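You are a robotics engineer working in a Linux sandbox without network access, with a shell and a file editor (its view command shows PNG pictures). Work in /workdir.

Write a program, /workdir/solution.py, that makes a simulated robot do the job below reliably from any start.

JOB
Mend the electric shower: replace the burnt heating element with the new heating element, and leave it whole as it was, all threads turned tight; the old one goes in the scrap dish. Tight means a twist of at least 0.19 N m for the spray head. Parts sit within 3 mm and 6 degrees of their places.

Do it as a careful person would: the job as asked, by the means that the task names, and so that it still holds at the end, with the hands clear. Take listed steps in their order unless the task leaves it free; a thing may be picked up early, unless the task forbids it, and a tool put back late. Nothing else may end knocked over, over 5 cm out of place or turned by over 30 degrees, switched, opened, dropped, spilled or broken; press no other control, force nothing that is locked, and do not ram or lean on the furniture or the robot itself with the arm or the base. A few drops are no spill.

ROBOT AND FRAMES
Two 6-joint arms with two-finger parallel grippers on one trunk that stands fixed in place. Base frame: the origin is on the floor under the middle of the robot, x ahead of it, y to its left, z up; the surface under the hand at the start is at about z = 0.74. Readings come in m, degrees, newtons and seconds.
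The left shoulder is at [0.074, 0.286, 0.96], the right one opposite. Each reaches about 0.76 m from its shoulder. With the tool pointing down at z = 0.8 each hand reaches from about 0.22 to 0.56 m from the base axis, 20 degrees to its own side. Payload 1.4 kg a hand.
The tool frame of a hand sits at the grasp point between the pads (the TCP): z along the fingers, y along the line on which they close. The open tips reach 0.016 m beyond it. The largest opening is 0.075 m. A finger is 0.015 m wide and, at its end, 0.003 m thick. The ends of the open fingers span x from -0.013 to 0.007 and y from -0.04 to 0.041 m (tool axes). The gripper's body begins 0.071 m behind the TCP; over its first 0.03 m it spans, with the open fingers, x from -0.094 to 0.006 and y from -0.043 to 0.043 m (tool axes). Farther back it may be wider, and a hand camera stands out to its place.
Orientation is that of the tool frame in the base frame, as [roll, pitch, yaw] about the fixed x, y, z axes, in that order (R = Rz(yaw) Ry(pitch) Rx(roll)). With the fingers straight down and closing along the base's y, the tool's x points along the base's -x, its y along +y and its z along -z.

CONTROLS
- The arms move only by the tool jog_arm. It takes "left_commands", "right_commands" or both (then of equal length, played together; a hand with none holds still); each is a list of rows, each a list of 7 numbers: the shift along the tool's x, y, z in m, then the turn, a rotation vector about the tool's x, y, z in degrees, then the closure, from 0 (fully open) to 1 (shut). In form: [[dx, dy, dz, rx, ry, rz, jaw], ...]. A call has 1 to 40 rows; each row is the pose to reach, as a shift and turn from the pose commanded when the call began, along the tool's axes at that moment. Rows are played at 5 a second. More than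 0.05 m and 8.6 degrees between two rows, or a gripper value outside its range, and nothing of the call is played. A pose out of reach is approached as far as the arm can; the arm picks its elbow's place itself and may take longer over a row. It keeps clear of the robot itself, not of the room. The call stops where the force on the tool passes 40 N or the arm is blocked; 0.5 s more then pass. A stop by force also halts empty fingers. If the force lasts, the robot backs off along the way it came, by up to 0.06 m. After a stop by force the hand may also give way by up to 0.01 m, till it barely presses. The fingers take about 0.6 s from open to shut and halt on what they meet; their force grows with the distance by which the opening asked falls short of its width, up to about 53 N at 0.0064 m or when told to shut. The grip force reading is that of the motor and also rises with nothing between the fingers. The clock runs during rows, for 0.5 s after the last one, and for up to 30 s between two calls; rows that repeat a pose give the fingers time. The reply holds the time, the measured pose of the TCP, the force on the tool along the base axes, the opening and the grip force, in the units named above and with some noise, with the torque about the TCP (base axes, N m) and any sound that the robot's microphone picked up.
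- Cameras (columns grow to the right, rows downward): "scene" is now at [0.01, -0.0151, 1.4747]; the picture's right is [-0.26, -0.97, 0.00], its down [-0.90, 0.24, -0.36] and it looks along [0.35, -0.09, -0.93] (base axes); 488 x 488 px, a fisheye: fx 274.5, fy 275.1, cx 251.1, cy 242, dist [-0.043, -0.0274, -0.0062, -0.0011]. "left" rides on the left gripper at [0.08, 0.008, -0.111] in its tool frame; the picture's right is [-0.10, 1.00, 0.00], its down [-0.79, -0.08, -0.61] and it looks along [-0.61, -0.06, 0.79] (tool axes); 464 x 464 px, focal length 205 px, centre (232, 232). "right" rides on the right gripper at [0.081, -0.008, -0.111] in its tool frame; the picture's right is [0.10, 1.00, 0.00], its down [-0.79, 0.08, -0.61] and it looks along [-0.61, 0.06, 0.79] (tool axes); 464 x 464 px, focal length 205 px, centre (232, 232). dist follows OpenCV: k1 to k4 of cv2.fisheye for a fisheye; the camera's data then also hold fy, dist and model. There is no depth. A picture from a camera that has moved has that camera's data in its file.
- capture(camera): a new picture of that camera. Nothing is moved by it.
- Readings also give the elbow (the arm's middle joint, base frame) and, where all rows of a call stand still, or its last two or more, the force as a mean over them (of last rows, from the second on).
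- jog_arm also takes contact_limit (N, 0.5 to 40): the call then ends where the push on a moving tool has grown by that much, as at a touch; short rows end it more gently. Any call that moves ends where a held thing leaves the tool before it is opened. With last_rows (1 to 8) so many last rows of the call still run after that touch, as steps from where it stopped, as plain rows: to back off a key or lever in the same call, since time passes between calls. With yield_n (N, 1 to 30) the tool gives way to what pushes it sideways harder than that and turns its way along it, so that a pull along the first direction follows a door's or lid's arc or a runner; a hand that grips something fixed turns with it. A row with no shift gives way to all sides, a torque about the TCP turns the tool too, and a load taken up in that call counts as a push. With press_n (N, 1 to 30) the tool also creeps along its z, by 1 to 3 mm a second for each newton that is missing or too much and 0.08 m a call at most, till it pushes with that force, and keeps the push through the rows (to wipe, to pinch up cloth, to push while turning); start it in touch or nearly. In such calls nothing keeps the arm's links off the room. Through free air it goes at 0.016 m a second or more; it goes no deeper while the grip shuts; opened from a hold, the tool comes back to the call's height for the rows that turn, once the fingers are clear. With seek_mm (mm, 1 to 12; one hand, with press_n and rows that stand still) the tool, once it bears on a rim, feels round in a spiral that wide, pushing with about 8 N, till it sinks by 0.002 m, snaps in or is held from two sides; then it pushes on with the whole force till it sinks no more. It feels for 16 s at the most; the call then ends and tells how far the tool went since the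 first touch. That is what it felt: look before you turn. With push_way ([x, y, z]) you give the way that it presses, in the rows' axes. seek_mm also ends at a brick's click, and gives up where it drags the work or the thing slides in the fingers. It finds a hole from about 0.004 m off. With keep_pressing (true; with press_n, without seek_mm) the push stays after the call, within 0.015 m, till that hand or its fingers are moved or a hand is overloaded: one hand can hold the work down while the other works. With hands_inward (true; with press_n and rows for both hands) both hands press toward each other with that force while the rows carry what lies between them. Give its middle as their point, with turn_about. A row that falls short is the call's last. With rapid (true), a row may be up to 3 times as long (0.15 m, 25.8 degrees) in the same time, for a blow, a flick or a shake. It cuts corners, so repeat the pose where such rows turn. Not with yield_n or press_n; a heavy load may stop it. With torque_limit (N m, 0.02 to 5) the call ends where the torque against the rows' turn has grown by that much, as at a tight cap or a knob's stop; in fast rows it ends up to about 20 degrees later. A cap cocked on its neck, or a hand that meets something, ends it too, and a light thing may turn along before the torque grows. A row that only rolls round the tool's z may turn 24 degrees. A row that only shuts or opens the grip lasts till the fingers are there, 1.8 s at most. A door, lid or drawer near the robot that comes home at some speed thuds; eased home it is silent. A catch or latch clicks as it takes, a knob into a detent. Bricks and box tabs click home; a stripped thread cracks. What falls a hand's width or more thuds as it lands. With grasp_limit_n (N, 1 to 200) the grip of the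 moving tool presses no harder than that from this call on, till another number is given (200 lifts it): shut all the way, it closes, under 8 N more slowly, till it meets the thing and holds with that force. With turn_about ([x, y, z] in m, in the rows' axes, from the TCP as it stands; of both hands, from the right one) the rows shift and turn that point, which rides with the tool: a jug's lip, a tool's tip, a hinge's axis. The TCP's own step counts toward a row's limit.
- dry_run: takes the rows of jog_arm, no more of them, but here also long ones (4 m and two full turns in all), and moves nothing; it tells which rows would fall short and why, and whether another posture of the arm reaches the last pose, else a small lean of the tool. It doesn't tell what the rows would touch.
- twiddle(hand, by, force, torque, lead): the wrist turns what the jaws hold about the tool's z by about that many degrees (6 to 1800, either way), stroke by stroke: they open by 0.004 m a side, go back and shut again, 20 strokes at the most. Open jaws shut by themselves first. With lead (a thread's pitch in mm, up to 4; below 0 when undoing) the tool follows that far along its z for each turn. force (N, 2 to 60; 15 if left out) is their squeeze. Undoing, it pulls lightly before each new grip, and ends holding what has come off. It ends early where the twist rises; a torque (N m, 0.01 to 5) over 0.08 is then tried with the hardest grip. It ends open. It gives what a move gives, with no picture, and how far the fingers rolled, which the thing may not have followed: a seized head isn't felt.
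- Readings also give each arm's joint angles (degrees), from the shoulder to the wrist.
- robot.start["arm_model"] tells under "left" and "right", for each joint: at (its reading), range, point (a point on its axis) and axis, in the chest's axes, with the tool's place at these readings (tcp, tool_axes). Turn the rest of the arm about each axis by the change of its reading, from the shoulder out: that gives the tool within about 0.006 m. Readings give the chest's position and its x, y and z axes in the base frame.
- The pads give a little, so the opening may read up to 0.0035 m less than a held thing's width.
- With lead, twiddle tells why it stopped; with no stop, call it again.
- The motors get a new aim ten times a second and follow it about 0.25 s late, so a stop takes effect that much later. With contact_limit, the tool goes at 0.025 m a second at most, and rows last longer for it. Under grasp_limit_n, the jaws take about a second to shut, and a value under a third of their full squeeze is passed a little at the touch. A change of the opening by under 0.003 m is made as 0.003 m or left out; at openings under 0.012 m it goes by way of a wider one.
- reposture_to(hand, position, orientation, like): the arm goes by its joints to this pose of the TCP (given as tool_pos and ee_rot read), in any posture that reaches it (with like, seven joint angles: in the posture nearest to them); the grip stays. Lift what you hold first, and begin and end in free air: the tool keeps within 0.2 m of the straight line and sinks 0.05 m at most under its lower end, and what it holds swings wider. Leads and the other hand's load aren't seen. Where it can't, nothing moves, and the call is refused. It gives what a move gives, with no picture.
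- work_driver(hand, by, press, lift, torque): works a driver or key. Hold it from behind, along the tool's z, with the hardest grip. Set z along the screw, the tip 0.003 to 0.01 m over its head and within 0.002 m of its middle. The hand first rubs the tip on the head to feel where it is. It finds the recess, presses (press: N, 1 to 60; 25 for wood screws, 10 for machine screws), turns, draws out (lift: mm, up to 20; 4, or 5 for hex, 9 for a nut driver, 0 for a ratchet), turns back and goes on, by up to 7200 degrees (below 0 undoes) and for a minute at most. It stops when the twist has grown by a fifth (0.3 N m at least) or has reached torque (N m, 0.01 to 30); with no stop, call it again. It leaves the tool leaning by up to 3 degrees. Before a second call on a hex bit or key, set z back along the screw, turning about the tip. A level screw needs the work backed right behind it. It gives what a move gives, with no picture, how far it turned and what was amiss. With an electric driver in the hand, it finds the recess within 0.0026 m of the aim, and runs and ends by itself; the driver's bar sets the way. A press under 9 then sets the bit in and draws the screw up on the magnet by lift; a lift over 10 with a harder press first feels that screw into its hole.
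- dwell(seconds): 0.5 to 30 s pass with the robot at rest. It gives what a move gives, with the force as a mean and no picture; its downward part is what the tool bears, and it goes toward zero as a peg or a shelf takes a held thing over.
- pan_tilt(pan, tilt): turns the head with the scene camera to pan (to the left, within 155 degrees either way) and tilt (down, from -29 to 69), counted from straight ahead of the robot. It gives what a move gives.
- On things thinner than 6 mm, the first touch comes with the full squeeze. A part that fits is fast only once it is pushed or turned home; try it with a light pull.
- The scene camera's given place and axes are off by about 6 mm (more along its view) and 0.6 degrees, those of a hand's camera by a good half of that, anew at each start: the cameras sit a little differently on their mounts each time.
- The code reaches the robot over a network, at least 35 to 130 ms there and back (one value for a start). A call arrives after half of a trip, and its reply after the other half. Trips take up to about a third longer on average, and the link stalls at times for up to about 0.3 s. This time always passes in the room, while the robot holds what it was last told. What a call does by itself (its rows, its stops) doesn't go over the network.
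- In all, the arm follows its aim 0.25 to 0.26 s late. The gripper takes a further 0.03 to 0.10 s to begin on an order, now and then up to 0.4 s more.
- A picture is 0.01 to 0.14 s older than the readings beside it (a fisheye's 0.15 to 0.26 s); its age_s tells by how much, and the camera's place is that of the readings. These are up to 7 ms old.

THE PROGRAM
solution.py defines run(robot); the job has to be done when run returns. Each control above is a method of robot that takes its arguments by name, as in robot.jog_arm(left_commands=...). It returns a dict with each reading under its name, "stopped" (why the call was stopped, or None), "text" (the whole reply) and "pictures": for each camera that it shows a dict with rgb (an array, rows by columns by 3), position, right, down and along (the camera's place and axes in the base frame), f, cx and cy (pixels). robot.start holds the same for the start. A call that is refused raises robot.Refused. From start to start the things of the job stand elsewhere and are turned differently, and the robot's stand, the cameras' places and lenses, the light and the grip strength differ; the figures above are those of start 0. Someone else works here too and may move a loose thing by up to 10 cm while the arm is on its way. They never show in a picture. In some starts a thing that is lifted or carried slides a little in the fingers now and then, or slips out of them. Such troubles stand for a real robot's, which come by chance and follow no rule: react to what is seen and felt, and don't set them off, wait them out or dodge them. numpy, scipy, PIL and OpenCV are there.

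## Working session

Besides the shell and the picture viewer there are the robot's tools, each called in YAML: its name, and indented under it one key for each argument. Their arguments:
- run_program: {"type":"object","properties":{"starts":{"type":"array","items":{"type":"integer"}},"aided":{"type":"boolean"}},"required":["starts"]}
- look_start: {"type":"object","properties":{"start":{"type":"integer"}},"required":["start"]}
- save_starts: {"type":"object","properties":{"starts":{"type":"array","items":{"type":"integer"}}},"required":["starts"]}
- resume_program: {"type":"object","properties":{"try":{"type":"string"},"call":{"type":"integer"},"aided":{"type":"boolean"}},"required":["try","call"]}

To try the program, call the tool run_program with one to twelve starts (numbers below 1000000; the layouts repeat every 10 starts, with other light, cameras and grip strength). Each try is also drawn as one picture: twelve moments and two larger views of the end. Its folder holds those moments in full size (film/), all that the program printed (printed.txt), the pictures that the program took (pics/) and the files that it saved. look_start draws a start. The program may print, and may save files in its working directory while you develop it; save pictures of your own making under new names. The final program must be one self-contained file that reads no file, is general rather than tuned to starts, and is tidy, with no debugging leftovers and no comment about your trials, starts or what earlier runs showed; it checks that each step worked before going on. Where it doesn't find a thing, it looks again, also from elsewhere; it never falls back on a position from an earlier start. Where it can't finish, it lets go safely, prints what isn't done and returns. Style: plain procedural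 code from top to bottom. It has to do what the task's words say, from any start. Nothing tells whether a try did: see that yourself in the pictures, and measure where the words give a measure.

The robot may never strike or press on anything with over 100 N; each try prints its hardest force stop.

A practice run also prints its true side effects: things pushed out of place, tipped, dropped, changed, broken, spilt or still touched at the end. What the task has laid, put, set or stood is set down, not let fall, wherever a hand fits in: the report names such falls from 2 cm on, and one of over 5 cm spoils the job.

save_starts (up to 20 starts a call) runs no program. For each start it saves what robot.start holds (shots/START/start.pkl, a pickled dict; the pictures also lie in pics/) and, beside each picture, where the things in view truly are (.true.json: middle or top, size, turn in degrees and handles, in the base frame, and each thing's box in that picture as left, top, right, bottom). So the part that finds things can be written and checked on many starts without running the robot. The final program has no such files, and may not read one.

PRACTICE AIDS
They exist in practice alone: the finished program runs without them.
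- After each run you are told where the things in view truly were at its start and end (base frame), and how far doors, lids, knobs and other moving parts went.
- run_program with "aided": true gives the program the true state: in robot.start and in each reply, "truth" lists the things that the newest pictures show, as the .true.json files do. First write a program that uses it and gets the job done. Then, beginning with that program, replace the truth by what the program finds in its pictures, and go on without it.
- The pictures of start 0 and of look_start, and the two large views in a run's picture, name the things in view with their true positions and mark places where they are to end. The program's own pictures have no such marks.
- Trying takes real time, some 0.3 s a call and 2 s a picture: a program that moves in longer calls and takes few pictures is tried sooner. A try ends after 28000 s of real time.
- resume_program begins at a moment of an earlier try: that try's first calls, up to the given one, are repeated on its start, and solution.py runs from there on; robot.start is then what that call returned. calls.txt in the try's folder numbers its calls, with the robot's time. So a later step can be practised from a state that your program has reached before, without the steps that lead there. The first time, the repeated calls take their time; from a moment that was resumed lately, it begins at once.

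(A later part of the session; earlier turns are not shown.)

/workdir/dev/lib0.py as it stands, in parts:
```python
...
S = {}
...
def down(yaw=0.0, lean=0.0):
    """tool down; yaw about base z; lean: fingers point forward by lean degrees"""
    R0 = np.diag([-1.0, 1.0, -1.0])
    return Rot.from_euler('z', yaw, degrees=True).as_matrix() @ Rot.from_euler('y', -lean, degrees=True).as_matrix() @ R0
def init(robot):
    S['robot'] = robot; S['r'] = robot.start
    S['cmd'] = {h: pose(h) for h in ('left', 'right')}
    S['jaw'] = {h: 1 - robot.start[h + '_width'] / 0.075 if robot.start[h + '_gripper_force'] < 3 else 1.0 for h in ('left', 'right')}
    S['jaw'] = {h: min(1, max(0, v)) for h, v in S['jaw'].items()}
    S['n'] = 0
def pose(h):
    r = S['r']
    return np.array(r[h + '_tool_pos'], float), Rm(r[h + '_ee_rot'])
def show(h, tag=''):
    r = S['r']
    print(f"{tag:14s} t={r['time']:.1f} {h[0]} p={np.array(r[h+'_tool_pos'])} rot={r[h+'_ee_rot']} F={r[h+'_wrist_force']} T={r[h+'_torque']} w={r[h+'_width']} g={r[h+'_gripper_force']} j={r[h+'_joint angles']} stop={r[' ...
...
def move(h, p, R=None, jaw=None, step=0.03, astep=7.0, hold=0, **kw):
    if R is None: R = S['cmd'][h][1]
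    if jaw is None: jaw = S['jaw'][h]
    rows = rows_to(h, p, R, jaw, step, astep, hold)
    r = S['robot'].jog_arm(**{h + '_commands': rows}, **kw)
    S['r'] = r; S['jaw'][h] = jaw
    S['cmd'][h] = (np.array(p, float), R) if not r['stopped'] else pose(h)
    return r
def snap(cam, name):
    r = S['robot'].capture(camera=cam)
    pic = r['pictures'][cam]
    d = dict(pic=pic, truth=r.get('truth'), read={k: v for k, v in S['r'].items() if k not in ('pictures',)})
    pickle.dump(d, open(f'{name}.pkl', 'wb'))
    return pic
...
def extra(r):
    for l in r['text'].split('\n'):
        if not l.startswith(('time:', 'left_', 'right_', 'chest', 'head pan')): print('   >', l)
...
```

View /workdir/tmp/m.png

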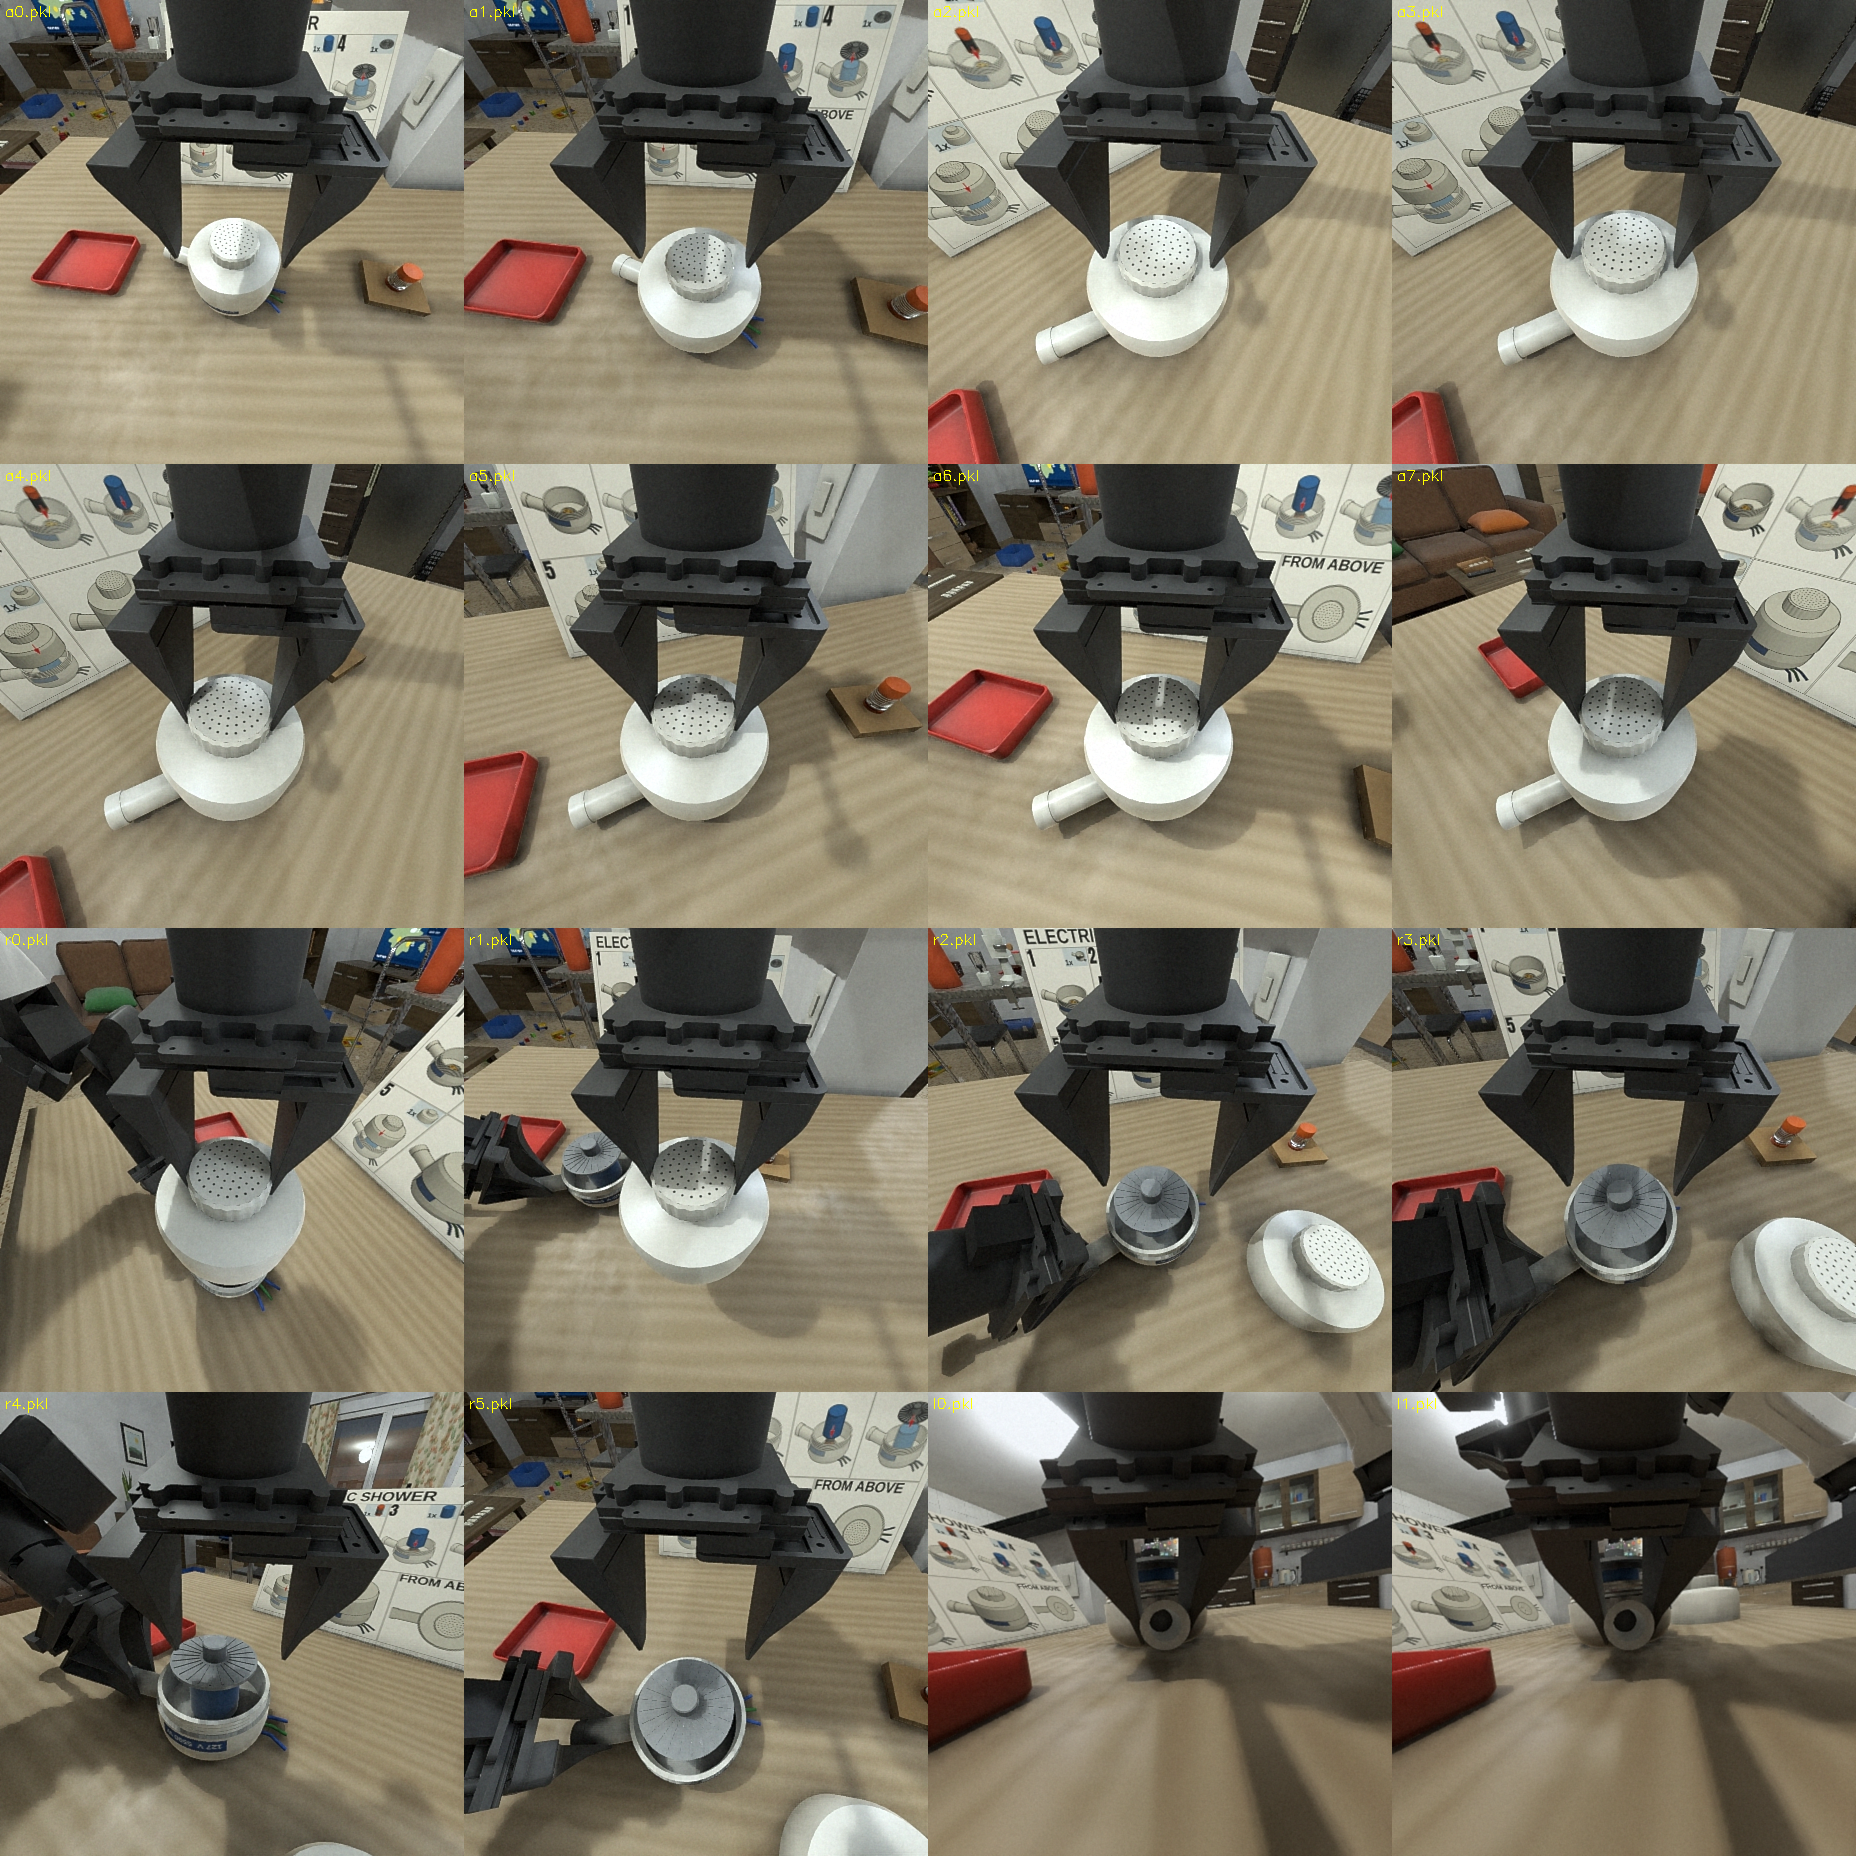

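View /workdir/tmp/m2.png

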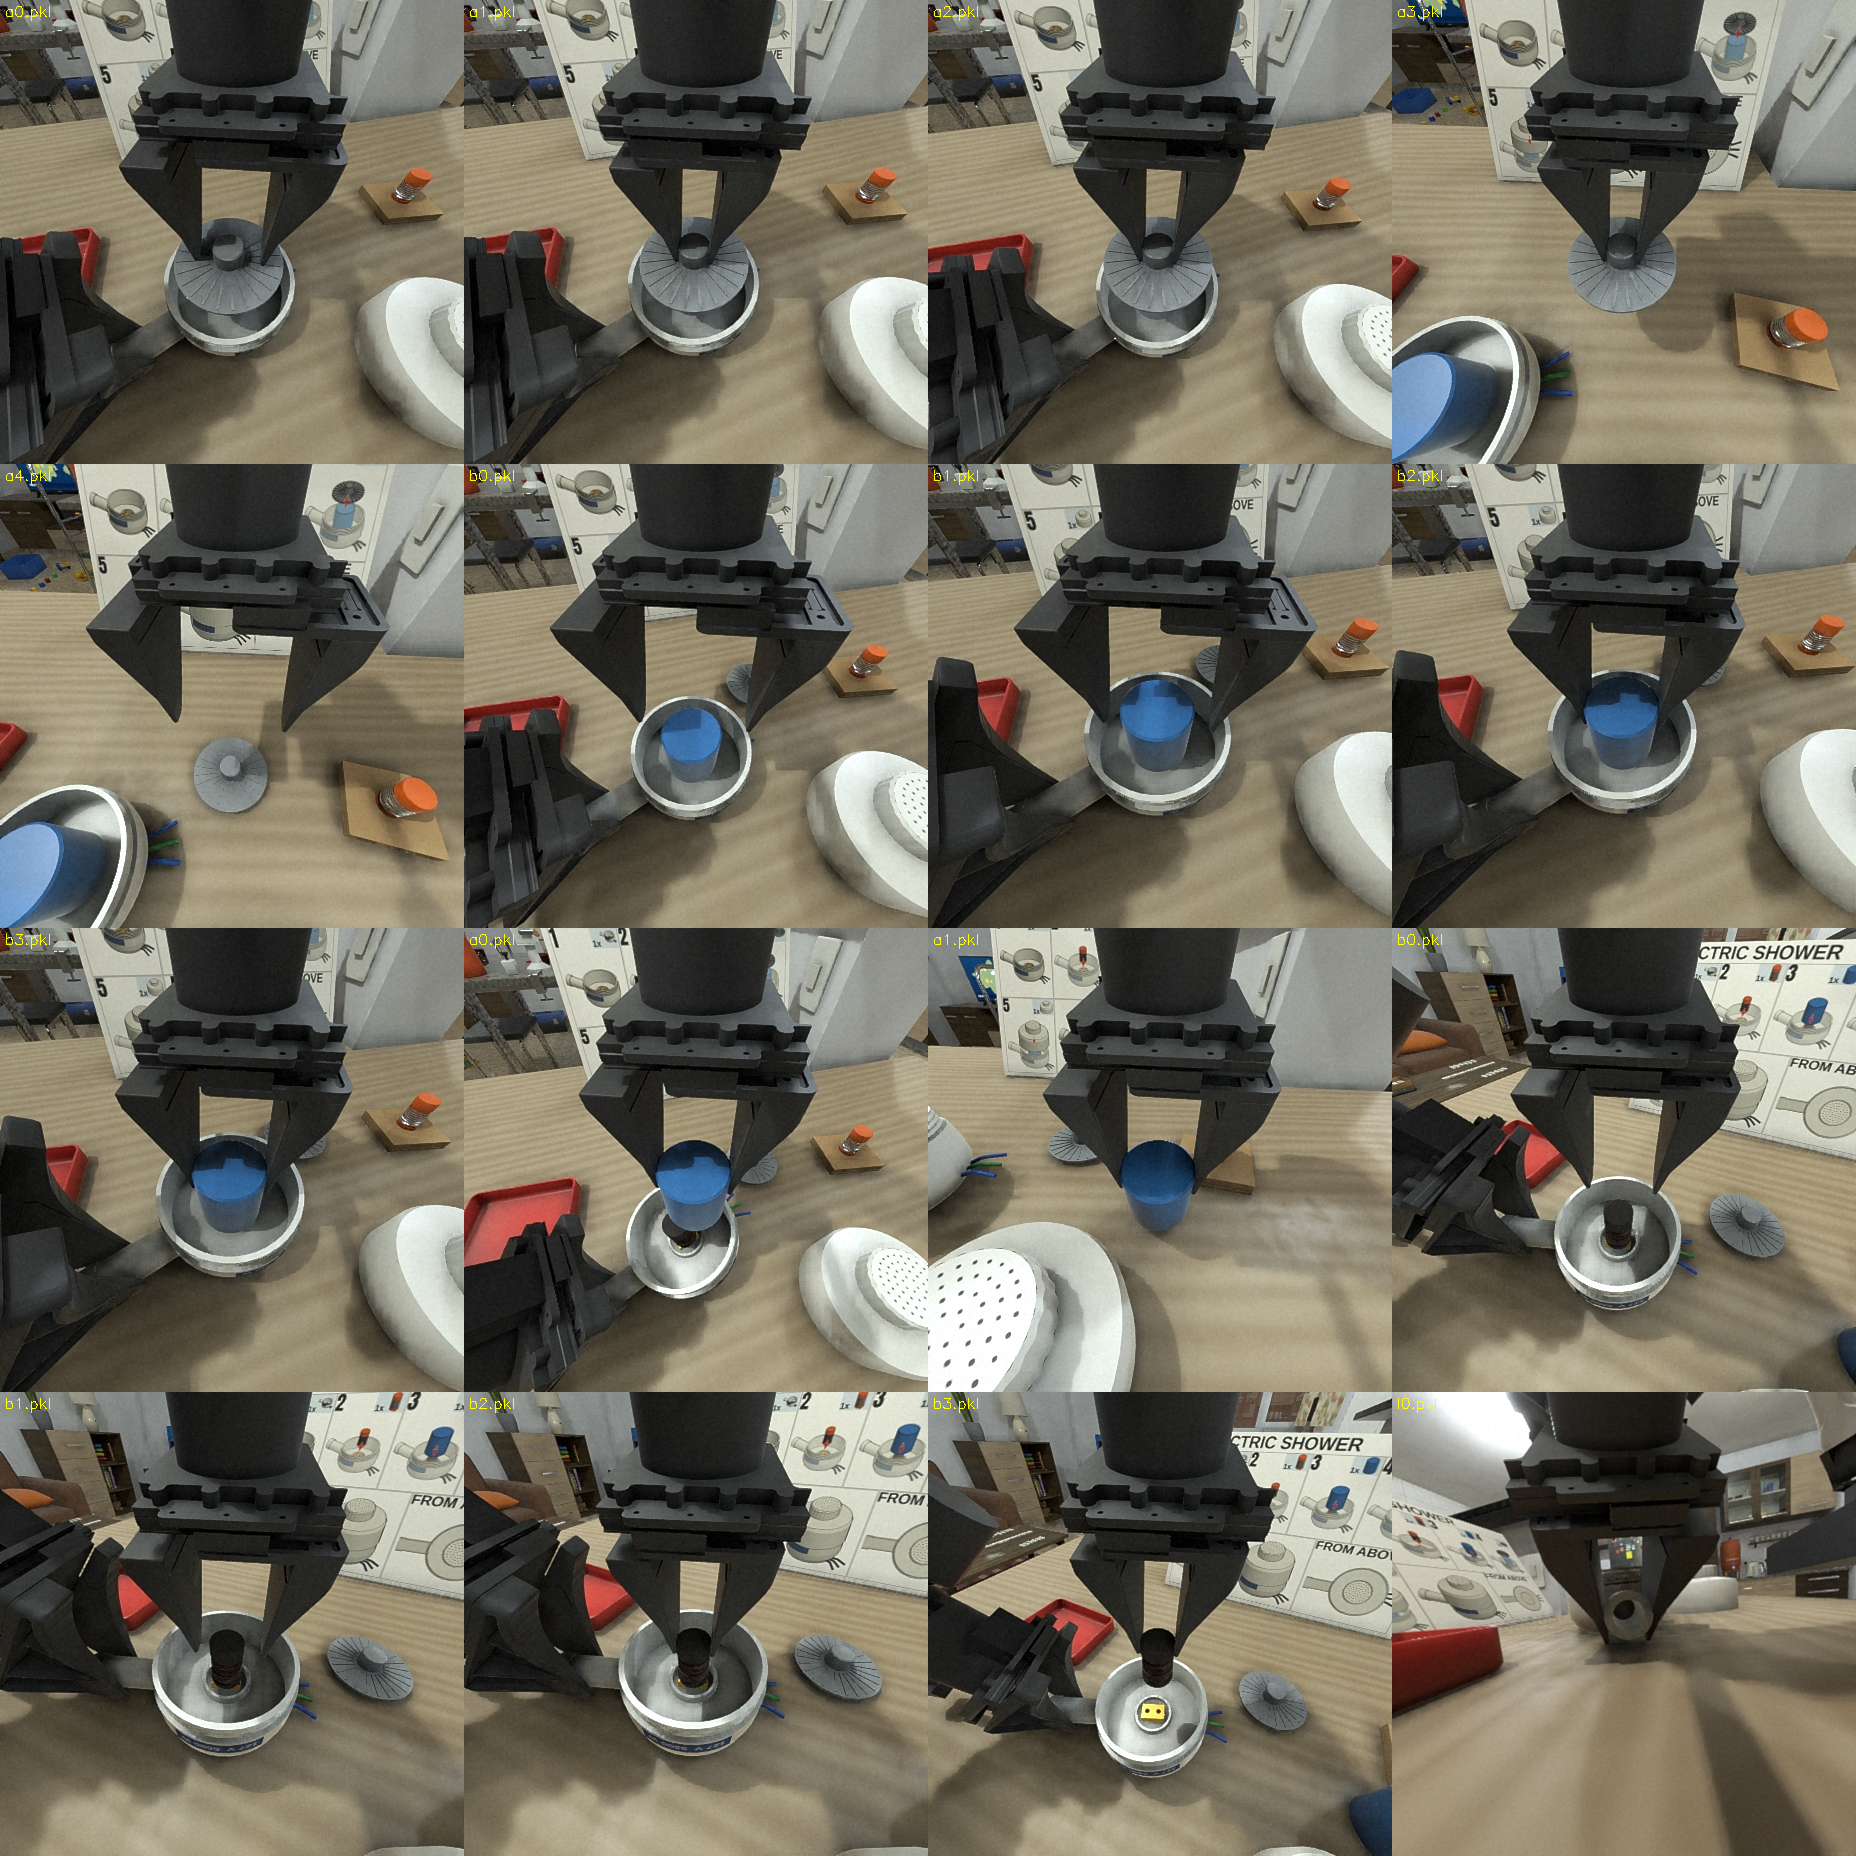

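```bash
cd /workdir; cat runs/011_start5/printed.txt | cut -c1-260 | tail -42; tail -25 runs/011_start5/calls.txt | cut -c1-150
```

```text
      electric shower [0.424, -0.064, 0.77] -70.0 0 [0.74, 0.8]
      new heating element [0.497, -0.357, 0.771] -100.0 0 [0.747, 0.796]
      heating chamber [0.431, -0.298, 0.768] -50.0 0 [0.74, 0.796]
      burnt heating element [0.43, -0.081, 0.791] -70.0 0 [0.766, 0.815]
               t=212.7 r p=[ 0.4297 -0.081   0.8214] rot=[-179.9, 9.9, -160.0] F=[-1.4, -1.8, 1.1] T=[-0.02, 0.01, 0.02] w=0.0451 g=0.2 j=[30.3, 41.9, 0.0, 82.9, 45.4, 91.9, 10.2] stop=None
               t=214.0 r p=[ 0.4294 -0.0798  0.8195] rot=[179.8, 10.1, -160.1] F=[-0.6, 0.5, 2.3] T=[0.01, 0.03, 0.01] w=0.024 g=60.2 j=[30.4, 41.9, 0.0, 83.3, 44.8, 91.6, 10.3] stop=None
pull 6         t=215.3 r p=[ 0.4291 -0.0784  0.8209] rot=[179.3, 10.2, -160.3] F=[-0.6, -0.3, -3.5] T=[-0.15, -0.06, 0.01] w=0.024 g=59.9 j=[30.4, 41.8, 0.0, 83.3, 44.8, 91.2, 10.5] stop=None
               t=215.3 l p=[0.3917 0.0078 0.7657] rot=[-179.9, 49.0, 109.4] F=[0.5, 0.7, 2.3] T=[-0.01, 0.05, 0.07] w=0.026 g=59.5 j=[33.9, 35.7, 0.0, 125.3, -23.6, 63.1, -26.1] stop=None
   > left joints allow a turn about the tool's z of: [90.0, -150.0]
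   > right joints allow a turn about the tool's z of: [110.0, -130.0]
      electric shower [0.423, -0.064, 0.77] -70.0 0 [0.74, 0.8]
      heating chamber [0.431, -0.298, 0.768] -50.0 0 [0.74, 0.796]
      burnt heating element [0.429, -0.081, 0.791] -70.0 0 [0.766, 0.815]
pull 10        t=216.6 r p=[ 0.4295 -0.0783  0.8213] rot=[179.2, 10.2, -160.4] F=[-0.8, -0.1, -7.4] T=[-0.45, -0.17, -0.01] w=0.024 g=60.1 j=[30.3, 41.7, 0.0, 83.3, 44.8, 91.1, 10.5] stop=None
               t=216.6 l p=[0.3914 0.008  0.7652] rot=[-179.9, 48.8, 109.4] F=[0.6, -0.4, 4.8] T=[-0.05, 0.01, 0.08] w=0.026 g=60.0 j=[33.9, 35.7, 0.0, 125.1, -23.3, 63.1, -26.2] stop=None
   > left joints allow a turn about the tool's z of: [90.0, -150.0]
   > right joints allow a turn about the tool's z of: [110.0, -130.0]
      electric shower [0.423, -0.064, 0.77] -71.0 0 [0.74, 0.8]
      heating chamber [0.431, -0.298, 0.768] -50.0 0 [0.74, 0.796]
      burnt heating element [0.429, -0.081, 0.791] -70.0 0 [0.766, 0.815]
pull 14        t=217.8 r p=[ 0.43   -0.0785  0.8224] rot=[179.1, 10.4, -160.5] F=[3.3, 2.4, -11.1] T=[-0.8, -0.2, -0.05] w=0.024 g=60.3 j=[30.2, 41.6, 0.0, 83.3, 44.8, 91.0, 10.5] stop=None
               t=217.8 l p=[0.3904 0.0084 0.764 ] rot=[-179.8, 48.8, 109.5] F=[0.1, -0.8, 7.5] T=[-0.05, -0.04, -0.02] w=0.026 g=59.9 j=[33.9, 35.8, 0.0, 125.4, -23.7, 63.2, -26.1] stop=None
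   > left joints allow a turn about the tool's z of: [90.0, -150.0]
   > right joints allow a turn about the tool's z of: [110.0, -130.0]
      electric shower [0.423, -0.064, 0.77] -70.0 0 [0.74, 0.801]
      heating chamber [0.431, -0.298, 0.768] -50.0 0 [0.74, 0.796]
      burnt heating element [0.429, -0.081, 0.791] -70.0 0 [0.766, 0.816]
pull 18        t=219.3 r p=[ 0.4447 -0.0455  0.8773] rot=[170.2, 17.4, -161.8] F=[0.4, -0.3, -0.1] T=[-0.05, -0.01, 0.06] w=0.024 g=60.0 j=[30.2, 36.7, 0.0, 79.7, 44.7, 84.0, 11.5] stop=None
               t=219.3 l p=[0.3892 0.0116 0.7599] rot=[-179.8, 47.8, 110.1] F=[-0.8, 0.2, 8.2] T=[-0.11, 0.01, 0.05] w=0.026 g=59.6 j=[33.9, 36.1, 0.0, 125.6, -23.4, 64.0, -26.0] stop=None
   > left joints allow a turn about the tool's z of: [90.0, -150.0]
   > right joints allow a turn about the tool's z of: [110.0, -130.0]
   > heard: pop
      electric shower [0.423, -0.06, 0.771] -70.0 4 [0.735, 0.808]
      heating chamber [0.431, -0.298, 0.768] -50.0 0 [0.74, 0.796]
      burnt heating element [0.447, -0.042, 0.848] -69.0 11 [0.821, 0.876]
back           t=220.9 r p=[ 0.4285 -0.0801  0.892 ] rot=[-179.9, 10.2, -160.2] F=[-0.4, -0.6, -0.3] T=[0.02, -0.01, -0.02] w=0.024 g=59.4 j=[30.5, 37.3, 0.0, 74.2, 58.5, 92.0, 10.6] stop=None
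               t=220.9 l p=[0.3909 0.0104 0.7628] rot=[-180.0, 48.4, 109.8] F=[-0.7, 0.2, 1.2] T=[0.03, 0.05, 0.04] w=0.026 g=59.9 j=[33.8, 35.9, 0.0, 125.5, -23.6, 63.7, -26.1] stop=None
   > left joints allow a turn about the tool's z of: [90.0, -150.0]
   > right joints allow a turn about the tool's z of: [110.0, -130.0]
      electric shower [0.423, -0.06, 0.771] -70.0 4 [0.735, 0.808]
      heating chamber [0.431, -0.298, 0.768] -50.0 0 [0.74, 0.796]
      burnt heating element [0.429, -0.081, 0.863] -70.0 0 [0.838, 0.887]
122 204.2 s jog_arm
123 204.2 s capture
124 205.7 s jog_arm
125 206.9 s jog_arm
126 207.8 s jog_arm
127 208.8 s jog_arm
128 208.8 s capture
129 211.0 s jog_arm
130 211.1 s capture
131 212.7 s jog_arm
132 212.8 s capture
133 214.0 s jog_arm
134 214.1 s capture
135 215.3 s jog_arm
136 215.4 s capture
137 216.6 s jog_arm
138 216.6 s capture
139 217.8 s jog_arm
140 218.1 s capture
141 219.3 s jog_arm
142 219.3 s capture
143 220.9 s jog_arm
144 221.0 s capture
145 221.1 s capture
146 221.1 s capture
```

```bash
cd /workdir/dev; cat > e11.py <<'E'
def truth():
    r = S['robot'].capture(camera='right')
    d = {t['name']: t for t in r['truth'] if 'centre' in t}
    e = d.get('burnt heating element'); b = d.get('electric shower')
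    ax = np.array(b['centre'][:2]) + 0.018 * np.array([np.cos(np.radians(b['yaw'])), np.sin(np.radians(b['yaw']))])
    if e: print('      el', e['centre'], e['yaw'], e['tilt'], e['foot_top_z'], 'body', ax, b['yaw'], b['tilt'], 'off mm', (np.array(e['centre'][:2]) - ax) * 1000)
    return e, b, ax
def still(h, n, **kw):
    r = S['robot'].jog_arm(**{h + '_commands': [[0, 0, 0, 0, 0, 0, S['jaw'][h]]] * n}, **kw); S['r'] = r
    return r
def run(robot):
    init(robot)
    S['jaw']['left'] = 1.0; S['jaw']['right'] = 1.0
    pl, Rl = pose('left')
    for lim in (10, 4, 2):
        move('left', pl, jaw=1.0, grasp_limit_n=lim, hold=3); show('left', f'lim{lim}'); truth()
    move('left', pl, jaw=0.55, grasp_limit_n=200); move('left', pl + [0, 0, 0.008], jaw=0.55); move('left', pl + [0, 0, 0.008], jaw=1.0); show('left')
    e, b, ax = truth()
    R = down(20, 10); way = list(R.T @ [0, 0, -1.0])
    for off, dyaw, seek in (((0, 0), 0, 0), ((0.003, 0), 0, 0), ((0.003, 0), 0, 5), ((0, 0.003), 0, 5), ((0, 0), 15, 5)):
        print('TRIAL', off, dyaw, seek)
        R = down(20 + dyaw, 10)
        move('right', np.r_[ax + off, 0.845], R)
        e, b, ax = truth()
        p = S['cmd']['right'][0] + np.r_[ax + off - e['centre'][:2], 0]; p[2] = 0.831
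        move('right', p, R, hold=1); show('right'); e, b, ax = truth()
        kw = dict(seek_mm=seek) if seek else {}
        r = still('right', 15, press_n=5, push_way=[float(x) for x in way], **kw); show('right', 'press'); extra(r); e, b, ax = truth()
        snap('right', f't{S["n"]}'); S['n'] += 1
        S['cmd']['right'] = pose('right')
        move('right', pose('right')[0] + [0, 0, 0.025], hold=1); show('right', 'lift'); e, b, ax = truth()
        if pose('right')[0][2] < 0.833: break
E
cat kin.py model.py lib0.py e11.py > ../solution.py
```

```text
(no output)
```

resume_program:
  try: "011_start5"
  call: 143
  aided: true

```text
start 5: the program ran to its end; ended at 236 s after 19 calls; force stops 0; side effects: wj shower is still touched; wj element old is still touched; picture: runs/013_start5/film.png
truly, at the start (base frame, m): electric shower middle [0.493, -0.101, 0.77], turned -110.0 degrees; new heating element middle [0.497, -0.357, 0.771], turned -100.0 degrees; spray head middle [0.487, -0.117, 0.822], turned -110.0 degrees; scrap dish top [0.505, 0.119, 0.744], turned -93.0 degrees; scrap dish middle [0.505, 0.119, 0.752], turned -93.0 degrees; card holder middle [0.497, -0.357, 0.747], turned -100.0 degrees
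truly, at the end (base frame, m): electric shower middle [0.425, -0.063, 0.77], turned -70.0 degrees; baffle plate middle [0.52, -0.202, 0.752], turned -49.0 degrees; heating chamber middle [0.431, -0.298, 0.768], turned -50.0 degrees; spray head middle [0.33, -0.237, 0.776], turned -15.0 degrees; burnt heating element middle [0.429, -0.081, 0.798], turned -70.0 degrees; scrap dish top [0.505, 0.119, 0.744], turned -93.0 degrees; scrap dish middle [0.505, 0.119, 0.752], turned -93.0 degrees; leaflet middle [0.82, -0.176, 0.873], turned -90.0 degrees
lim10          t=222.3 l p=[0.3914 0.01   0.7634] rot=[180.0, 48.4, 109.8] F=[0.2, 0.1, 1.5] T=[0.04, 0.02, 0.02] w=0.0265 g=13.0 j=[33.8, 35.9, 0.0, 125.3, -23.3, 63.7, -26.1] stop=None
      el [0.429, -0.081, 0.863] -70.0 0 [0.838, 0.887] body [ 0.4292 -0.0779] -70.0 3 off mm [-0.1564 -3.0855]
lim4           t=223.7 l p=[0.3914 0.0099 0.7634] rot=[180.0, 48.4, 109.8] F=[-1.3, 0.1, 0.3] T=[0.04, 0.04, 0.02] w=0.0269 g=6.6 j=[33.8, 35.8, 0.0, 125.3, -23.3, 63.7, -26.1] stop=None
      el [0.429, -0.081, 0.863] -70.0 0 [0.838, 0.887] body [ 0.4292 -0.0779] -70.0 3 off mm [-0.1564 -3.0855]
lim2           t=225.1 l p=[0.3914 0.0099 0.7634] rot=[180.0, 48.4, 109.8] F=[-0.3, 1.0, 0.8] T=[0.05, 0.02, 0.0] w=0.0269 g=6.3 j=[33.8, 35.8, 0.0, 125.3, -23.3, 63.7, -26.1] stop=None
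      el [0.429, -0.081, 0.863] -70.0 0 [0.838, 0.887] body [ 0.4292 -0.0779] -70.0 3 off mm [-0.1564 -3.0855]
               t=228.6 l p=[0.3931 0.009  0.7707] rot=[-180.0, 48.6, 109.7] F=[0.5, 0.0, -0.5] T=[0.01, 0.03, 0.07] w=0.0262 g=59.7 j=[33.7, 34.7, 0.0, 124.9, -22.0, 63.4, -26.1] stop=None
      el [0.429, -0.081, 0.863] -70.0 0 [0.838, 0.887] body [ 0.4312 -0.0799] -70.0 0 off mm [-2.1564 -1.0855]
TRIAL (0, 0) 0 0
      el [0.432, -0.079, 0.819] -70.0 0 [0.794, 0.843] body [ 0.4312 -0.0799] -70.0 0 off mm [0.8436 0.9145]
               t=230.7 r p=[ 0.4309 -0.0796  0.834 ] rot=[-179.9, 9.9, -160.0] F=[0.0, 0.1, 0.2] T=[-0.03, 0.01, -0.04] w=0.024 g=60.0 j=[30.4, 41.3, 0.0, 81.0, 48.0, 91.9, 10.3] stop=None
      el [0.431, -0.08, 0.805] -70.0 0 [0.78, 0.83] body [ 0.4312 -0.0799] -70.0 0 off mm [-0.1564 -0.0855]
press          t=234.3 r p=[ 0.4315 -0.079   0.8203] rot=[-179.9, 10.1, -159.9] F=[0.8, 0.8, 6.0] T=[0.01, 0.04, -0.01] w=0.024 g=59.7 j=[30.4, 42.3, 0.0, 82.5, 45.2, 91.9, 10.2] stop=None
   > right joints allow a turn about the tool's z of: [110.0, -130.0]
      el [0.431, -0.08, 0.792] -70.0 0 [0.767, 0.816] body [ 0.4312 -0.0799] -70.0 0 off mm [-0.1564 -0.0855]
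lift           t=235.4 r p=[ 0.4297 -0.081   0.8276] rot=[-179.8, 9.3, -159.9] F=[0.4, 0.0, -1.0] T=[0.0, -0.05, -0.03] w=0.024 g=59.8 j=[30.3, 42.0, 0.0, 81.2, 47.6, 91.9, 10.1] stop=None
      el [0.429, -0.081, 0.798] -70.0 1 [0.773, 0.823] body [ 0.4312 -0.0799] -70.0 0 off mm [-2.1564 -1.0855]
```

```bash
cd /workdir/dev; python3 - <<'E'
s=open('e11.py').read()
s=s.replace("""    for lim in (10, 4, 2):
        move('left', pl, jaw=1.0, grasp_limit_n=lim, hold=3); show('left', f'lim{lim}'); truth()
""","")
s=s.replace("(((0, 0), 0, 0), ((0.003, 0), 0, 0), ((0.003, 0), 0, 5), ((0, 0.003), 0, 5), ((0, 0), 15, 5))","(((0.002, 0), 0, 0), ((0.0035, 0), 0, 0), ((0, 0.002), 0, 0), ((0, 0.0035), 0, 0), ((0, 0), 12, 0), ((0, 0), 25, 0), ((0.004, 0), 0, 5), ((0, 0.004), 0, 5), ((0.002, 0), 25, 5))")
s=s.replace("""        move('right', pose('right')[0] + [0, 0, 0.025], hold=1); show('right', 'lift'); e, b, ax = truth()
        if pose('right')[0][2] < 0.833: break
""","""        move('right', pose('right')[0] + [0, 0, 0.05], hold=1); show('right', 'lift'); e, b, ax = truth()
        if pose('right')[0][2] < 0.833 or b['tilt'] > 1: break
        S['cmd']['right'] = pose('right')
""")
s=s.replace("        snap('right', f't{S[\"n\"]}'); S['n'] += 1\n","")
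open('e11.py','w').write(s)
E
cat kin.py model.py lib0.py e11.py > ../solution.py
```

```text
(no output)
```

resume_program:
  try: "011_start5"
  call: 143
  aided: true

```text
start 5: the program ran to its end; ended at 331 s after 76 calls; force stops 0; side effects: wj shower is still touched; wj element old is still touched; picture: runs/014_start5/film.png
truly, at the start (base frame, m): electric shower middle [0.493, -0.101, 0.77], turned -110.0 degrees; new heating element middle [0.497, -0.357, 0.771], turned -100.0 degrees; spray head middle [0.487, -0.117, 0.822], turned -110.0 degrees; scrap dish top [0.505, 0.119, 0.744], turned -93.0 degrees; scrap dish middle [0.505, 0.119, 0.752], turned -93.0 degrees; card holder middle [0.497, -0.357, 0.747], turned -100.0 degrees
truly, at the end (base frame, m): electric shower middle [0.423, -0.063, 0.77], turned -70.0 degrees; baffle plate middle [0.52, -0.202, 0.752], turned -49.0 degrees; heating chamber middle [0.431, -0.298, 0.768], turned -50.0 degrees; spray head middle [0.33, -0.237, 0.776], turned -15.0 degrees; burnt heating element middle [0.432, -0.083, 0.827], turned -45.0 degrees; scrap dish middle [0.505, 0.119, 0.752], turned -93.0 degrees; leaflet middle [0.82, -0.176, 0.873], turned -90.0 degrees
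, 39.7, 0.0, 79.2, 51.4, 90.6, 8.4] stop=None
      el [0.434, -0.09, 0.824] -70.0 1 [0.799, 0.848] body [ 0.4292 -0.0799] -70.0 0 off mm [  4.8436 -10.0855]
TRIAL (0, 0.004) 0 5
      el [0.431, -0.08, 0.822] -70.0 1 [0.797, 0.846] body [ 0.4292 -0.0799] -70.0 0 off mm [ 1.8436 -0.0855]
               t=289.1 r p=[ 0.4294 -0.0733  0.8397] rot=[-179.6, 10.8, -159.9] F=[-0.4, 0.6, 0.6] T=[-0.01, 0.04, 0.06] w=0.024 g=59.7 j=[31.4, 40.6, 0.0, 80.8, 48.1, 92.5, 11.1] stop=None
      el [0.43, -0.075, 0.811] -70.0 1 [0.786, 0.835] body [ 0.4292 -0.0799] -70.0 0 off mm [0.8436 4.9145]
press          t=307.4 r p=[ 0.4317 -0.0768  0.8261] rot=[178.8, 12.3, -160.1] F=[0.8, 1.1, 7.4] T=[0.01, 0.03, -0.02] w=0.024 g=59.8 j=[30.4, 40.0, 0.0, 85.2, 42.5, 91.0, 10.2] stop=None
   > right joints allow a turn about the tool's z of: [110.0, -130.0]
   > the right tool went since the first touch: [0.0011, -0.001, 0.0]
      el [0.431, -0.075, 0.798] -69.0 2 [0.773, 0.823] body [ 0.4292 -0.0799] -70.0 0 off mm [1.8436 4.9145]
lift           t=308.6 r p=[ 0.4276 -0.0852  0.8553] rot=[-179.9, 10.0, -160.1] F=[-0.2, 0.3, -0.7] T=[0.03, 0.02, -0.02] w=0.024 g=59.8 j=[30.0, 38.4, 0.0, 80.8, 50.9, 91.8, 9.9] stop=None
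      el [0.426, -0.084, 0.826] -70.0 1 [0.801, 0.851] body [ 0.4292 -0.0799] -70.0 0 off mm [-3.1564 -4.0855]
TRIAL (0.002, 0) 25 5
      el [0.435, -0.087, 0.824] -45.0 2 [0.799, 0.849] body [ 0.4292 -0.0799] -70.0 0 off mm [ 5.8436 -7.0855]
               t=311.1 r p=[ 0.4329 -0.077   0.8398] rot=[-178.8, 10.6, -134.9] F=[0.6, 0.7, -0.4] T=[0.02, 0.04, -0.03] w=0.024 g=59.6 j=[31.7, 40.6, 0.0, 80.8, 48.0, 88.7, -13.1] stop=None
      el [0.433, -0.079, 0.811] -45.0 2 [0.786, 0.836] body [ 0.4292 -0.0799] -70.0 0 off mm [3.8436 0.9145]
press          t=329.4 r p=[ 0.4351 -0.0802  0.8261] rot=[179.7, 11.3, -134.9] F=[0.7, 1.0, 6.7] T=[0.02, 0.08, 0.02] w=0.024 g=59.8 j=[30.6, 41.5, 0.0, 82.5, 45.1, 86.9, -14.2] stop=None
   > right joints allow a turn about the tool's z of: [140.0, -100.0]
   > the right tool went since the first touch: [0.001, -0.0011, -0.0002]
      el [0.434, -0.079, 0.798] -44.0 0 [0.773, 0.822] body [ 0.4292 -0.0799] -70.0 0 off mm [4.8436 0.9145]
lift           t=330.6 r p=[ 0.4338 -0.0842  0.8563] rot=[180.0, 10.0, -135.1] F=[-0.1, 0.1, -1.2] T=[0.07, 0.0, -0.04] w=0.024 g=59.6 j=[30.5, 39.8, 0.0, 78.3, 52.3, 87.5, -14.2] stop=None
      el [0.432, -0.083, 0.827] -45.0 1 [0.802, 0.852] body [ 0.4292 -0.0799] -70.0 0 off mm [ 2.8436 -3.0855]
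```

```bash
cd /workdir; grep -v "joints allow" runs/014_start5/printed.txt | sed -e 's/ j=\[.*\]//' -e 's/w=0.024 g=[0-9.]*//' -e 's/body \[.*off mm/off/' | cut -c1-170
```

```text
               t=224.1 l p=[0.3921 0.0092 0.7711] rot=[-179.9, 48.7, 109.7] F=[0.3, 0.6, 0.2] T=[-0.04, 0.03, 0.02] w=0.0264 g=59.4 stop=None
      el [0.429, -0.081, 0.863] -70.0 0 [0.838, 0.887] off [-1.1564 -1.0855]
TRIAL (0.002, 0) 0 0
      el [0.431, -0.08, 0.819] -70.0 1 [0.795, 0.844] off [ 0.8436 -0.0855]
               t=226.2 r p=[ 0.4331 -0.0791  0.8344] rot=[-179.9, 9.9, -159.9] F=[0.9, -0.3, -0.5] T=[-0.03, 0.0, -0.02]  stop=None
      el [0.433, -0.079, 0.805] -70.0 1 [0.781, 0.83] off [2.8436 0.9145]
press          t=229.8 r p=[ 0.434  -0.0791  0.8261] rot=[-179.9, 10.0, -159.9] F=[0.0, 0.7, 6.2] T=[-0.02, 0.08, -0.05]  stop=None
      el [0.434, -0.079, 0.798] -70.0 0 [0.773, 0.822] off [3.8436 0.9145]
lift           t=231.1 r p=[ 0.4332 -0.0802  0.8606] rot=[-179.8, 9.3, -159.9] F=[-3.2, -2.5, -0.9] T=[0.04, -0.03, -0.07]  stop=None
      el [0.432, -0.08, 0.831] -70.0 1 [0.807, 0.856] off [ 1.8436 -0.0855]
TRIAL (0.0035, 0) 0 0
      el [0.435, -0.079, 0.82] -70.0 0 [0.795, 0.844] off [4.8436 0.9145]
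               t=232.9 r p=[ 0.4334 -0.0796  0.8372] rot=[179.8, 10.7, -160.1] F=[0.9, -0.5, -0.2] T=[-0.03, 0.04, 0.0]  stop=None
      el [0.433, -0.08, 0.808] -70.0 1 [0.784, 0.833] off [ 2.8436 -0.0855]
press          t=236.6 r p=[ 0.4331 -0.0793  0.8259] rot=[179.8, 10.7, -160.1] F=[0.0, -0.4, 6.2] T=[-0.04, 0.06, 0.0]  stop=None
      el [0.433, -0.08, 0.798] -70.0 1 [0.773, 0.822] off [ 3.8436 -0.0855]
lift           t=237.8 r p=[ 0.4321 -0.0815  0.8567] rot=[179.9, 10.0, -160.1] F=[1.0, 0.6, -0.2] T=[-0.02, -0.03, 0.02]  stop=None
      el [0.432, -0.081, 0.827] -70.0 0 [0.802, 0.852] off [ 2.8436 -1.0855]
TRIAL (0, 0.002) 0 0
      el [0.431, -0.08, 0.82] -70.0 0 [0.796, 0.845] off [ 0.8436 -0.0855]
               t=239.7 r p=[ 0.4296 -0.0751  0.8375] rot=[179.7, 10.6, -160.1] F=[-0.7, 0.0, 0.0] T=[0.01, 0.01, 0.05]  stop=None
      el [0.43, -0.077, 0.808] -70.0 0 [0.784, 0.833] off [-0.1564  2.9145]
press          t=243.3 r p=[ 0.4303 -0.0745  0.8262] rot=[179.7, 10.7, -160.1] F=[0.4, -0.8, 4.9] T=[-0.04, 0.06, -0.02]  stop=None
      el [0.431, -0.076, 0.798] -70.0 0 [0.773, 0.822] off [1.8436 3.9145]
lift           t=244.6 r p=[ 0.4294 -0.076   0.8595] rot=[179.8, 10.1, -160.1] F=[0.4, 0.7, -0.2] T=[0.03, -0.02, 0.02]  stop=None
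      el [0.429, -0.077, 0.83] -70.0 0 [0.805, 0.854] off [-0.1564  2.9145]
TRIAL (0, 0.0035) 0 0
      el [0.43, -0.077, 0.822] -70.0 0 [0.798, 0.847] off [0.8436 2.9145]
               t=246.4 r p=[ 0.4286 -0.0752  0.8373] rot=[179.9, 10.6, -160.0] F=[-1.0, -0.6, 0.2] T=[0.01, 0.05, 0.03]  stop=None
      el [0.429, -0.077, 0.808] -70.0 0 [0.783, 0.833] off [-0.1564  2.9145]
press          t=250.1 r p=[ 0.4287 -0.0741  0.8259] rot=[179.9, 10.7, -160.0] F=[0.9, 0.0, 6.0] T=[-0.01, 0.11, 0.02]  stop=None
      el [0.43, -0.076, 0.798] -70.0 1 [0.773, 0.822] off [0.8436 3.9145]
lift           t=251.3 r p=[ 0.4284 -0.0754  0.8584] rot=[-180.0, 10.0, -159.9] F=[0.4, -0.7, -0.2] T=[0.0, -0.02, 0.01]  stop=None
      el [0.429, -0.077, 0.829] -70.0 0 [0.804, 0.854] off [-0.1564  2.9145]
TRIAL (0, 0) 12 0
      el [0.429, -0.08, 0.821] -58.0 1 [0.796, 0.846] off [-0.1564 -0.0855]
               t=253.4 r p=[ 0.4307 -0.0799  0.8385] rot=[-179.7, 10.5, -148.2] F=[0.5, 0.3, -0.3] T=[0.0, 0.01, 0.02]  stop=None
      el [0.43, -0.08, 0.809] -58.0 1 [0.785, 0.834] off [ 0.8436 -0.0855]
press          t=257.0 r p=[ 0.4308 -0.0791  0.8261] rot=[-179.7, 10.6, -148.2] F=[-0.9, 0.0, 4.0] T=[-0.03, 0.02, -0.01]  stop=None
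      el [0.431, -0.08, 0.797] -58.0 1 [0.773, 0.822] off [ 1.8436 -0.0855]
lift           t=258.4 r p=[ 0.4296 -0.0807  0.8579] rot=[-179.7, 9.9, -148.2] F=[0.4, 0.0, -0.4] T=[0.01, -0.01, 0.02]  stop=None
      el [0.429, -0.081, 0.829] -58.0 1 [0.804, 0.853] off [-0.1564 -1.0855]
TRIAL (0, 0) 25 0
      el [0.431, -0.082, 0.822] -46.0 1 [0.797, 0.847] off [ 1.8436 -2.0855]
               t=260.4 r p=[ 0.429  -0.0789  0.8394] rot=[-179.9, 10.6, -135.1] F=[2.5, 0.5, -0.2] T=[-0.02, 0.03, -0.03]  stop=None
      el [0.429, -0.081, 0.81] -45.0 0 [0.785, 0.835] off [-0.1564 -1.0855]
press          t=264.1 r p=[ 0.4297 -0.078   0.8263] rot=[-180.0, 10.8, -135.1] F=[0.1, 0.2, 4.6] T=[-0.02, 0.08, 0.01]  stop=None
      el [0.43, -0.08, 0.798] -45.0 1 [0.773, 0.822] off [ 0.8436 -0.0855]
lift           t=265.3 r p=[ 0.4269 -0.0783  0.8595] rot=[179.9, 10.2, -134.9] F=[-0.1, 0.3, -0.4] T=[0.02, -0.05, 0.0]  stop=None
      el [0.427, -0.08, 0.83] -45.0 0 [0.805, 0.855] off [-2.1564 -0.0855]
TRIAL (0.004, 0) 0 5
      el [0.432, -0.078, 0.823] -69.0 0 [0.798, 0.847] off [2.8436 1.9145]
               t=267.8 r p=[ 0.4353 -0.0796  0.8388] rot=[179.8, 10.4, -159.8] F=[-0.1, -0.3, 0.5] T=[0.0, 0.04, 0.0]  stop=None
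      el [0.435, -0.08, 0.81] -70.0 0 [0.785, 0.835] off [ 5.8436 -0.0855]
press          t=286.0 r p=[ 0.4382 -0.0818  0.826 ] rot=[178.1, 11.7, -159.9] F=[1.1, 1.8, 7.5] T=[0.0, 0.01, -0.03]  stop=None
   > the right tool went since the first touch: [0.0012, -0.0011, 0.0001]
      el [0.438, -0.08, 0.798] -69.0 2 [0.773, 0.823] off [ 8.8436 -0.0855]
lift           t=287.3 r p=[ 0.435  -0.0906  0.8528] rot=[179.1, 9.6, -159.9] F=[0.4, 0.2, 0.0] T=[0.06, 0.04, 0.02]  stop=None
      el [0.434, -0.09, 0.824] -70.0 1 [0.799, 0.848] off [  4.8436 -10.0855]
TRIAL (0, 0.004) 0 5
      el [0.431, -0.08, 0.822] -70.0 1 [0.797, 0.846] off [ 1.8436 -0.0855]
               t=289.1 r p=[ 0.4294 -0.0733  0.8397] rot=[-179.6, 10.8, -159.9] F=[-0.4, 0.6, 0.6] T=[-0.01, 0.04, 0.06]  stop=None
      el [0.43, -0.075, 0.811] -70.0 1 [0.786, 0.835] off [0.8436 4.9145]
press          t=307.4 r p=[ 0.4317 -0.0768  0.8261] rot=[178.8, 12.3, -160.1] F=[0.8, 1.1, 7.4] T=[0.01, 0.03, -0.02]  stop=None
   > the right tool went since the first touch: [0.0011, -0.001, 0.0]
      el [0.431, -0.075, 0.798] -69.0 2 [0.773, 0.823] off [1.8436 4.9145]
lift           t=308.6 r p=[ 0.4276 -0.0852  0.8553] rot=[-179.9, 10.0, -160.1] F=[-0.2, 0.3, -0.7] T=[0.03, 0.02, -0.02]  stop=None
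      el [0.426, -0.084, 0.826] -70.0 1 [0.801, 0.851] off [-3.1564 -4.0855]
TRIAL (0.002, 0) 25 5
      el [0.435, -0.087, 0.824] -45.0 2 [0.799, 0.849] off [ 5.8436 -7.0855]
               t=311.1 r p=[ 0.4329 -0.077   0.8398] rot=[-178.8, 10.6, -134.9] F=[0.6, 0.7, -0.4] T=[0.02, 0.04, -0.03]  stop=None
      el [0.433, -0.079, 0.811] -45.0 2 [0.786, 0.836] off [3.8436 0.9145]
press          t=329.4 r p=[ 0.4351 -0.0802  0.8261] rot=[179.7, 11.3, -134.9] F=[0.7, 1.0, 6.7] T=[0.02, 0.08, 0.02]  stop=None
   > the right tool went since the first touch: [0.001, -0.0011, -0.0002]
      el [0.434, -0.079, 0.798] -44.0 0 [0.773, 0.822] off [4.8436 0.9145]
lift           t=330.6 r p=[ 0.4338 -0.0842  0.8563] rot=[180.0, 10.0, -135.1] F=[-0.1, 0.1, -1.2] T=[0.07, 0.0, -0.04]  stop=None
      el [0.432, -0.083, 0.827] -45.0 1 [0.802, 0.852] off [ 2.8436 -3.0855]
```

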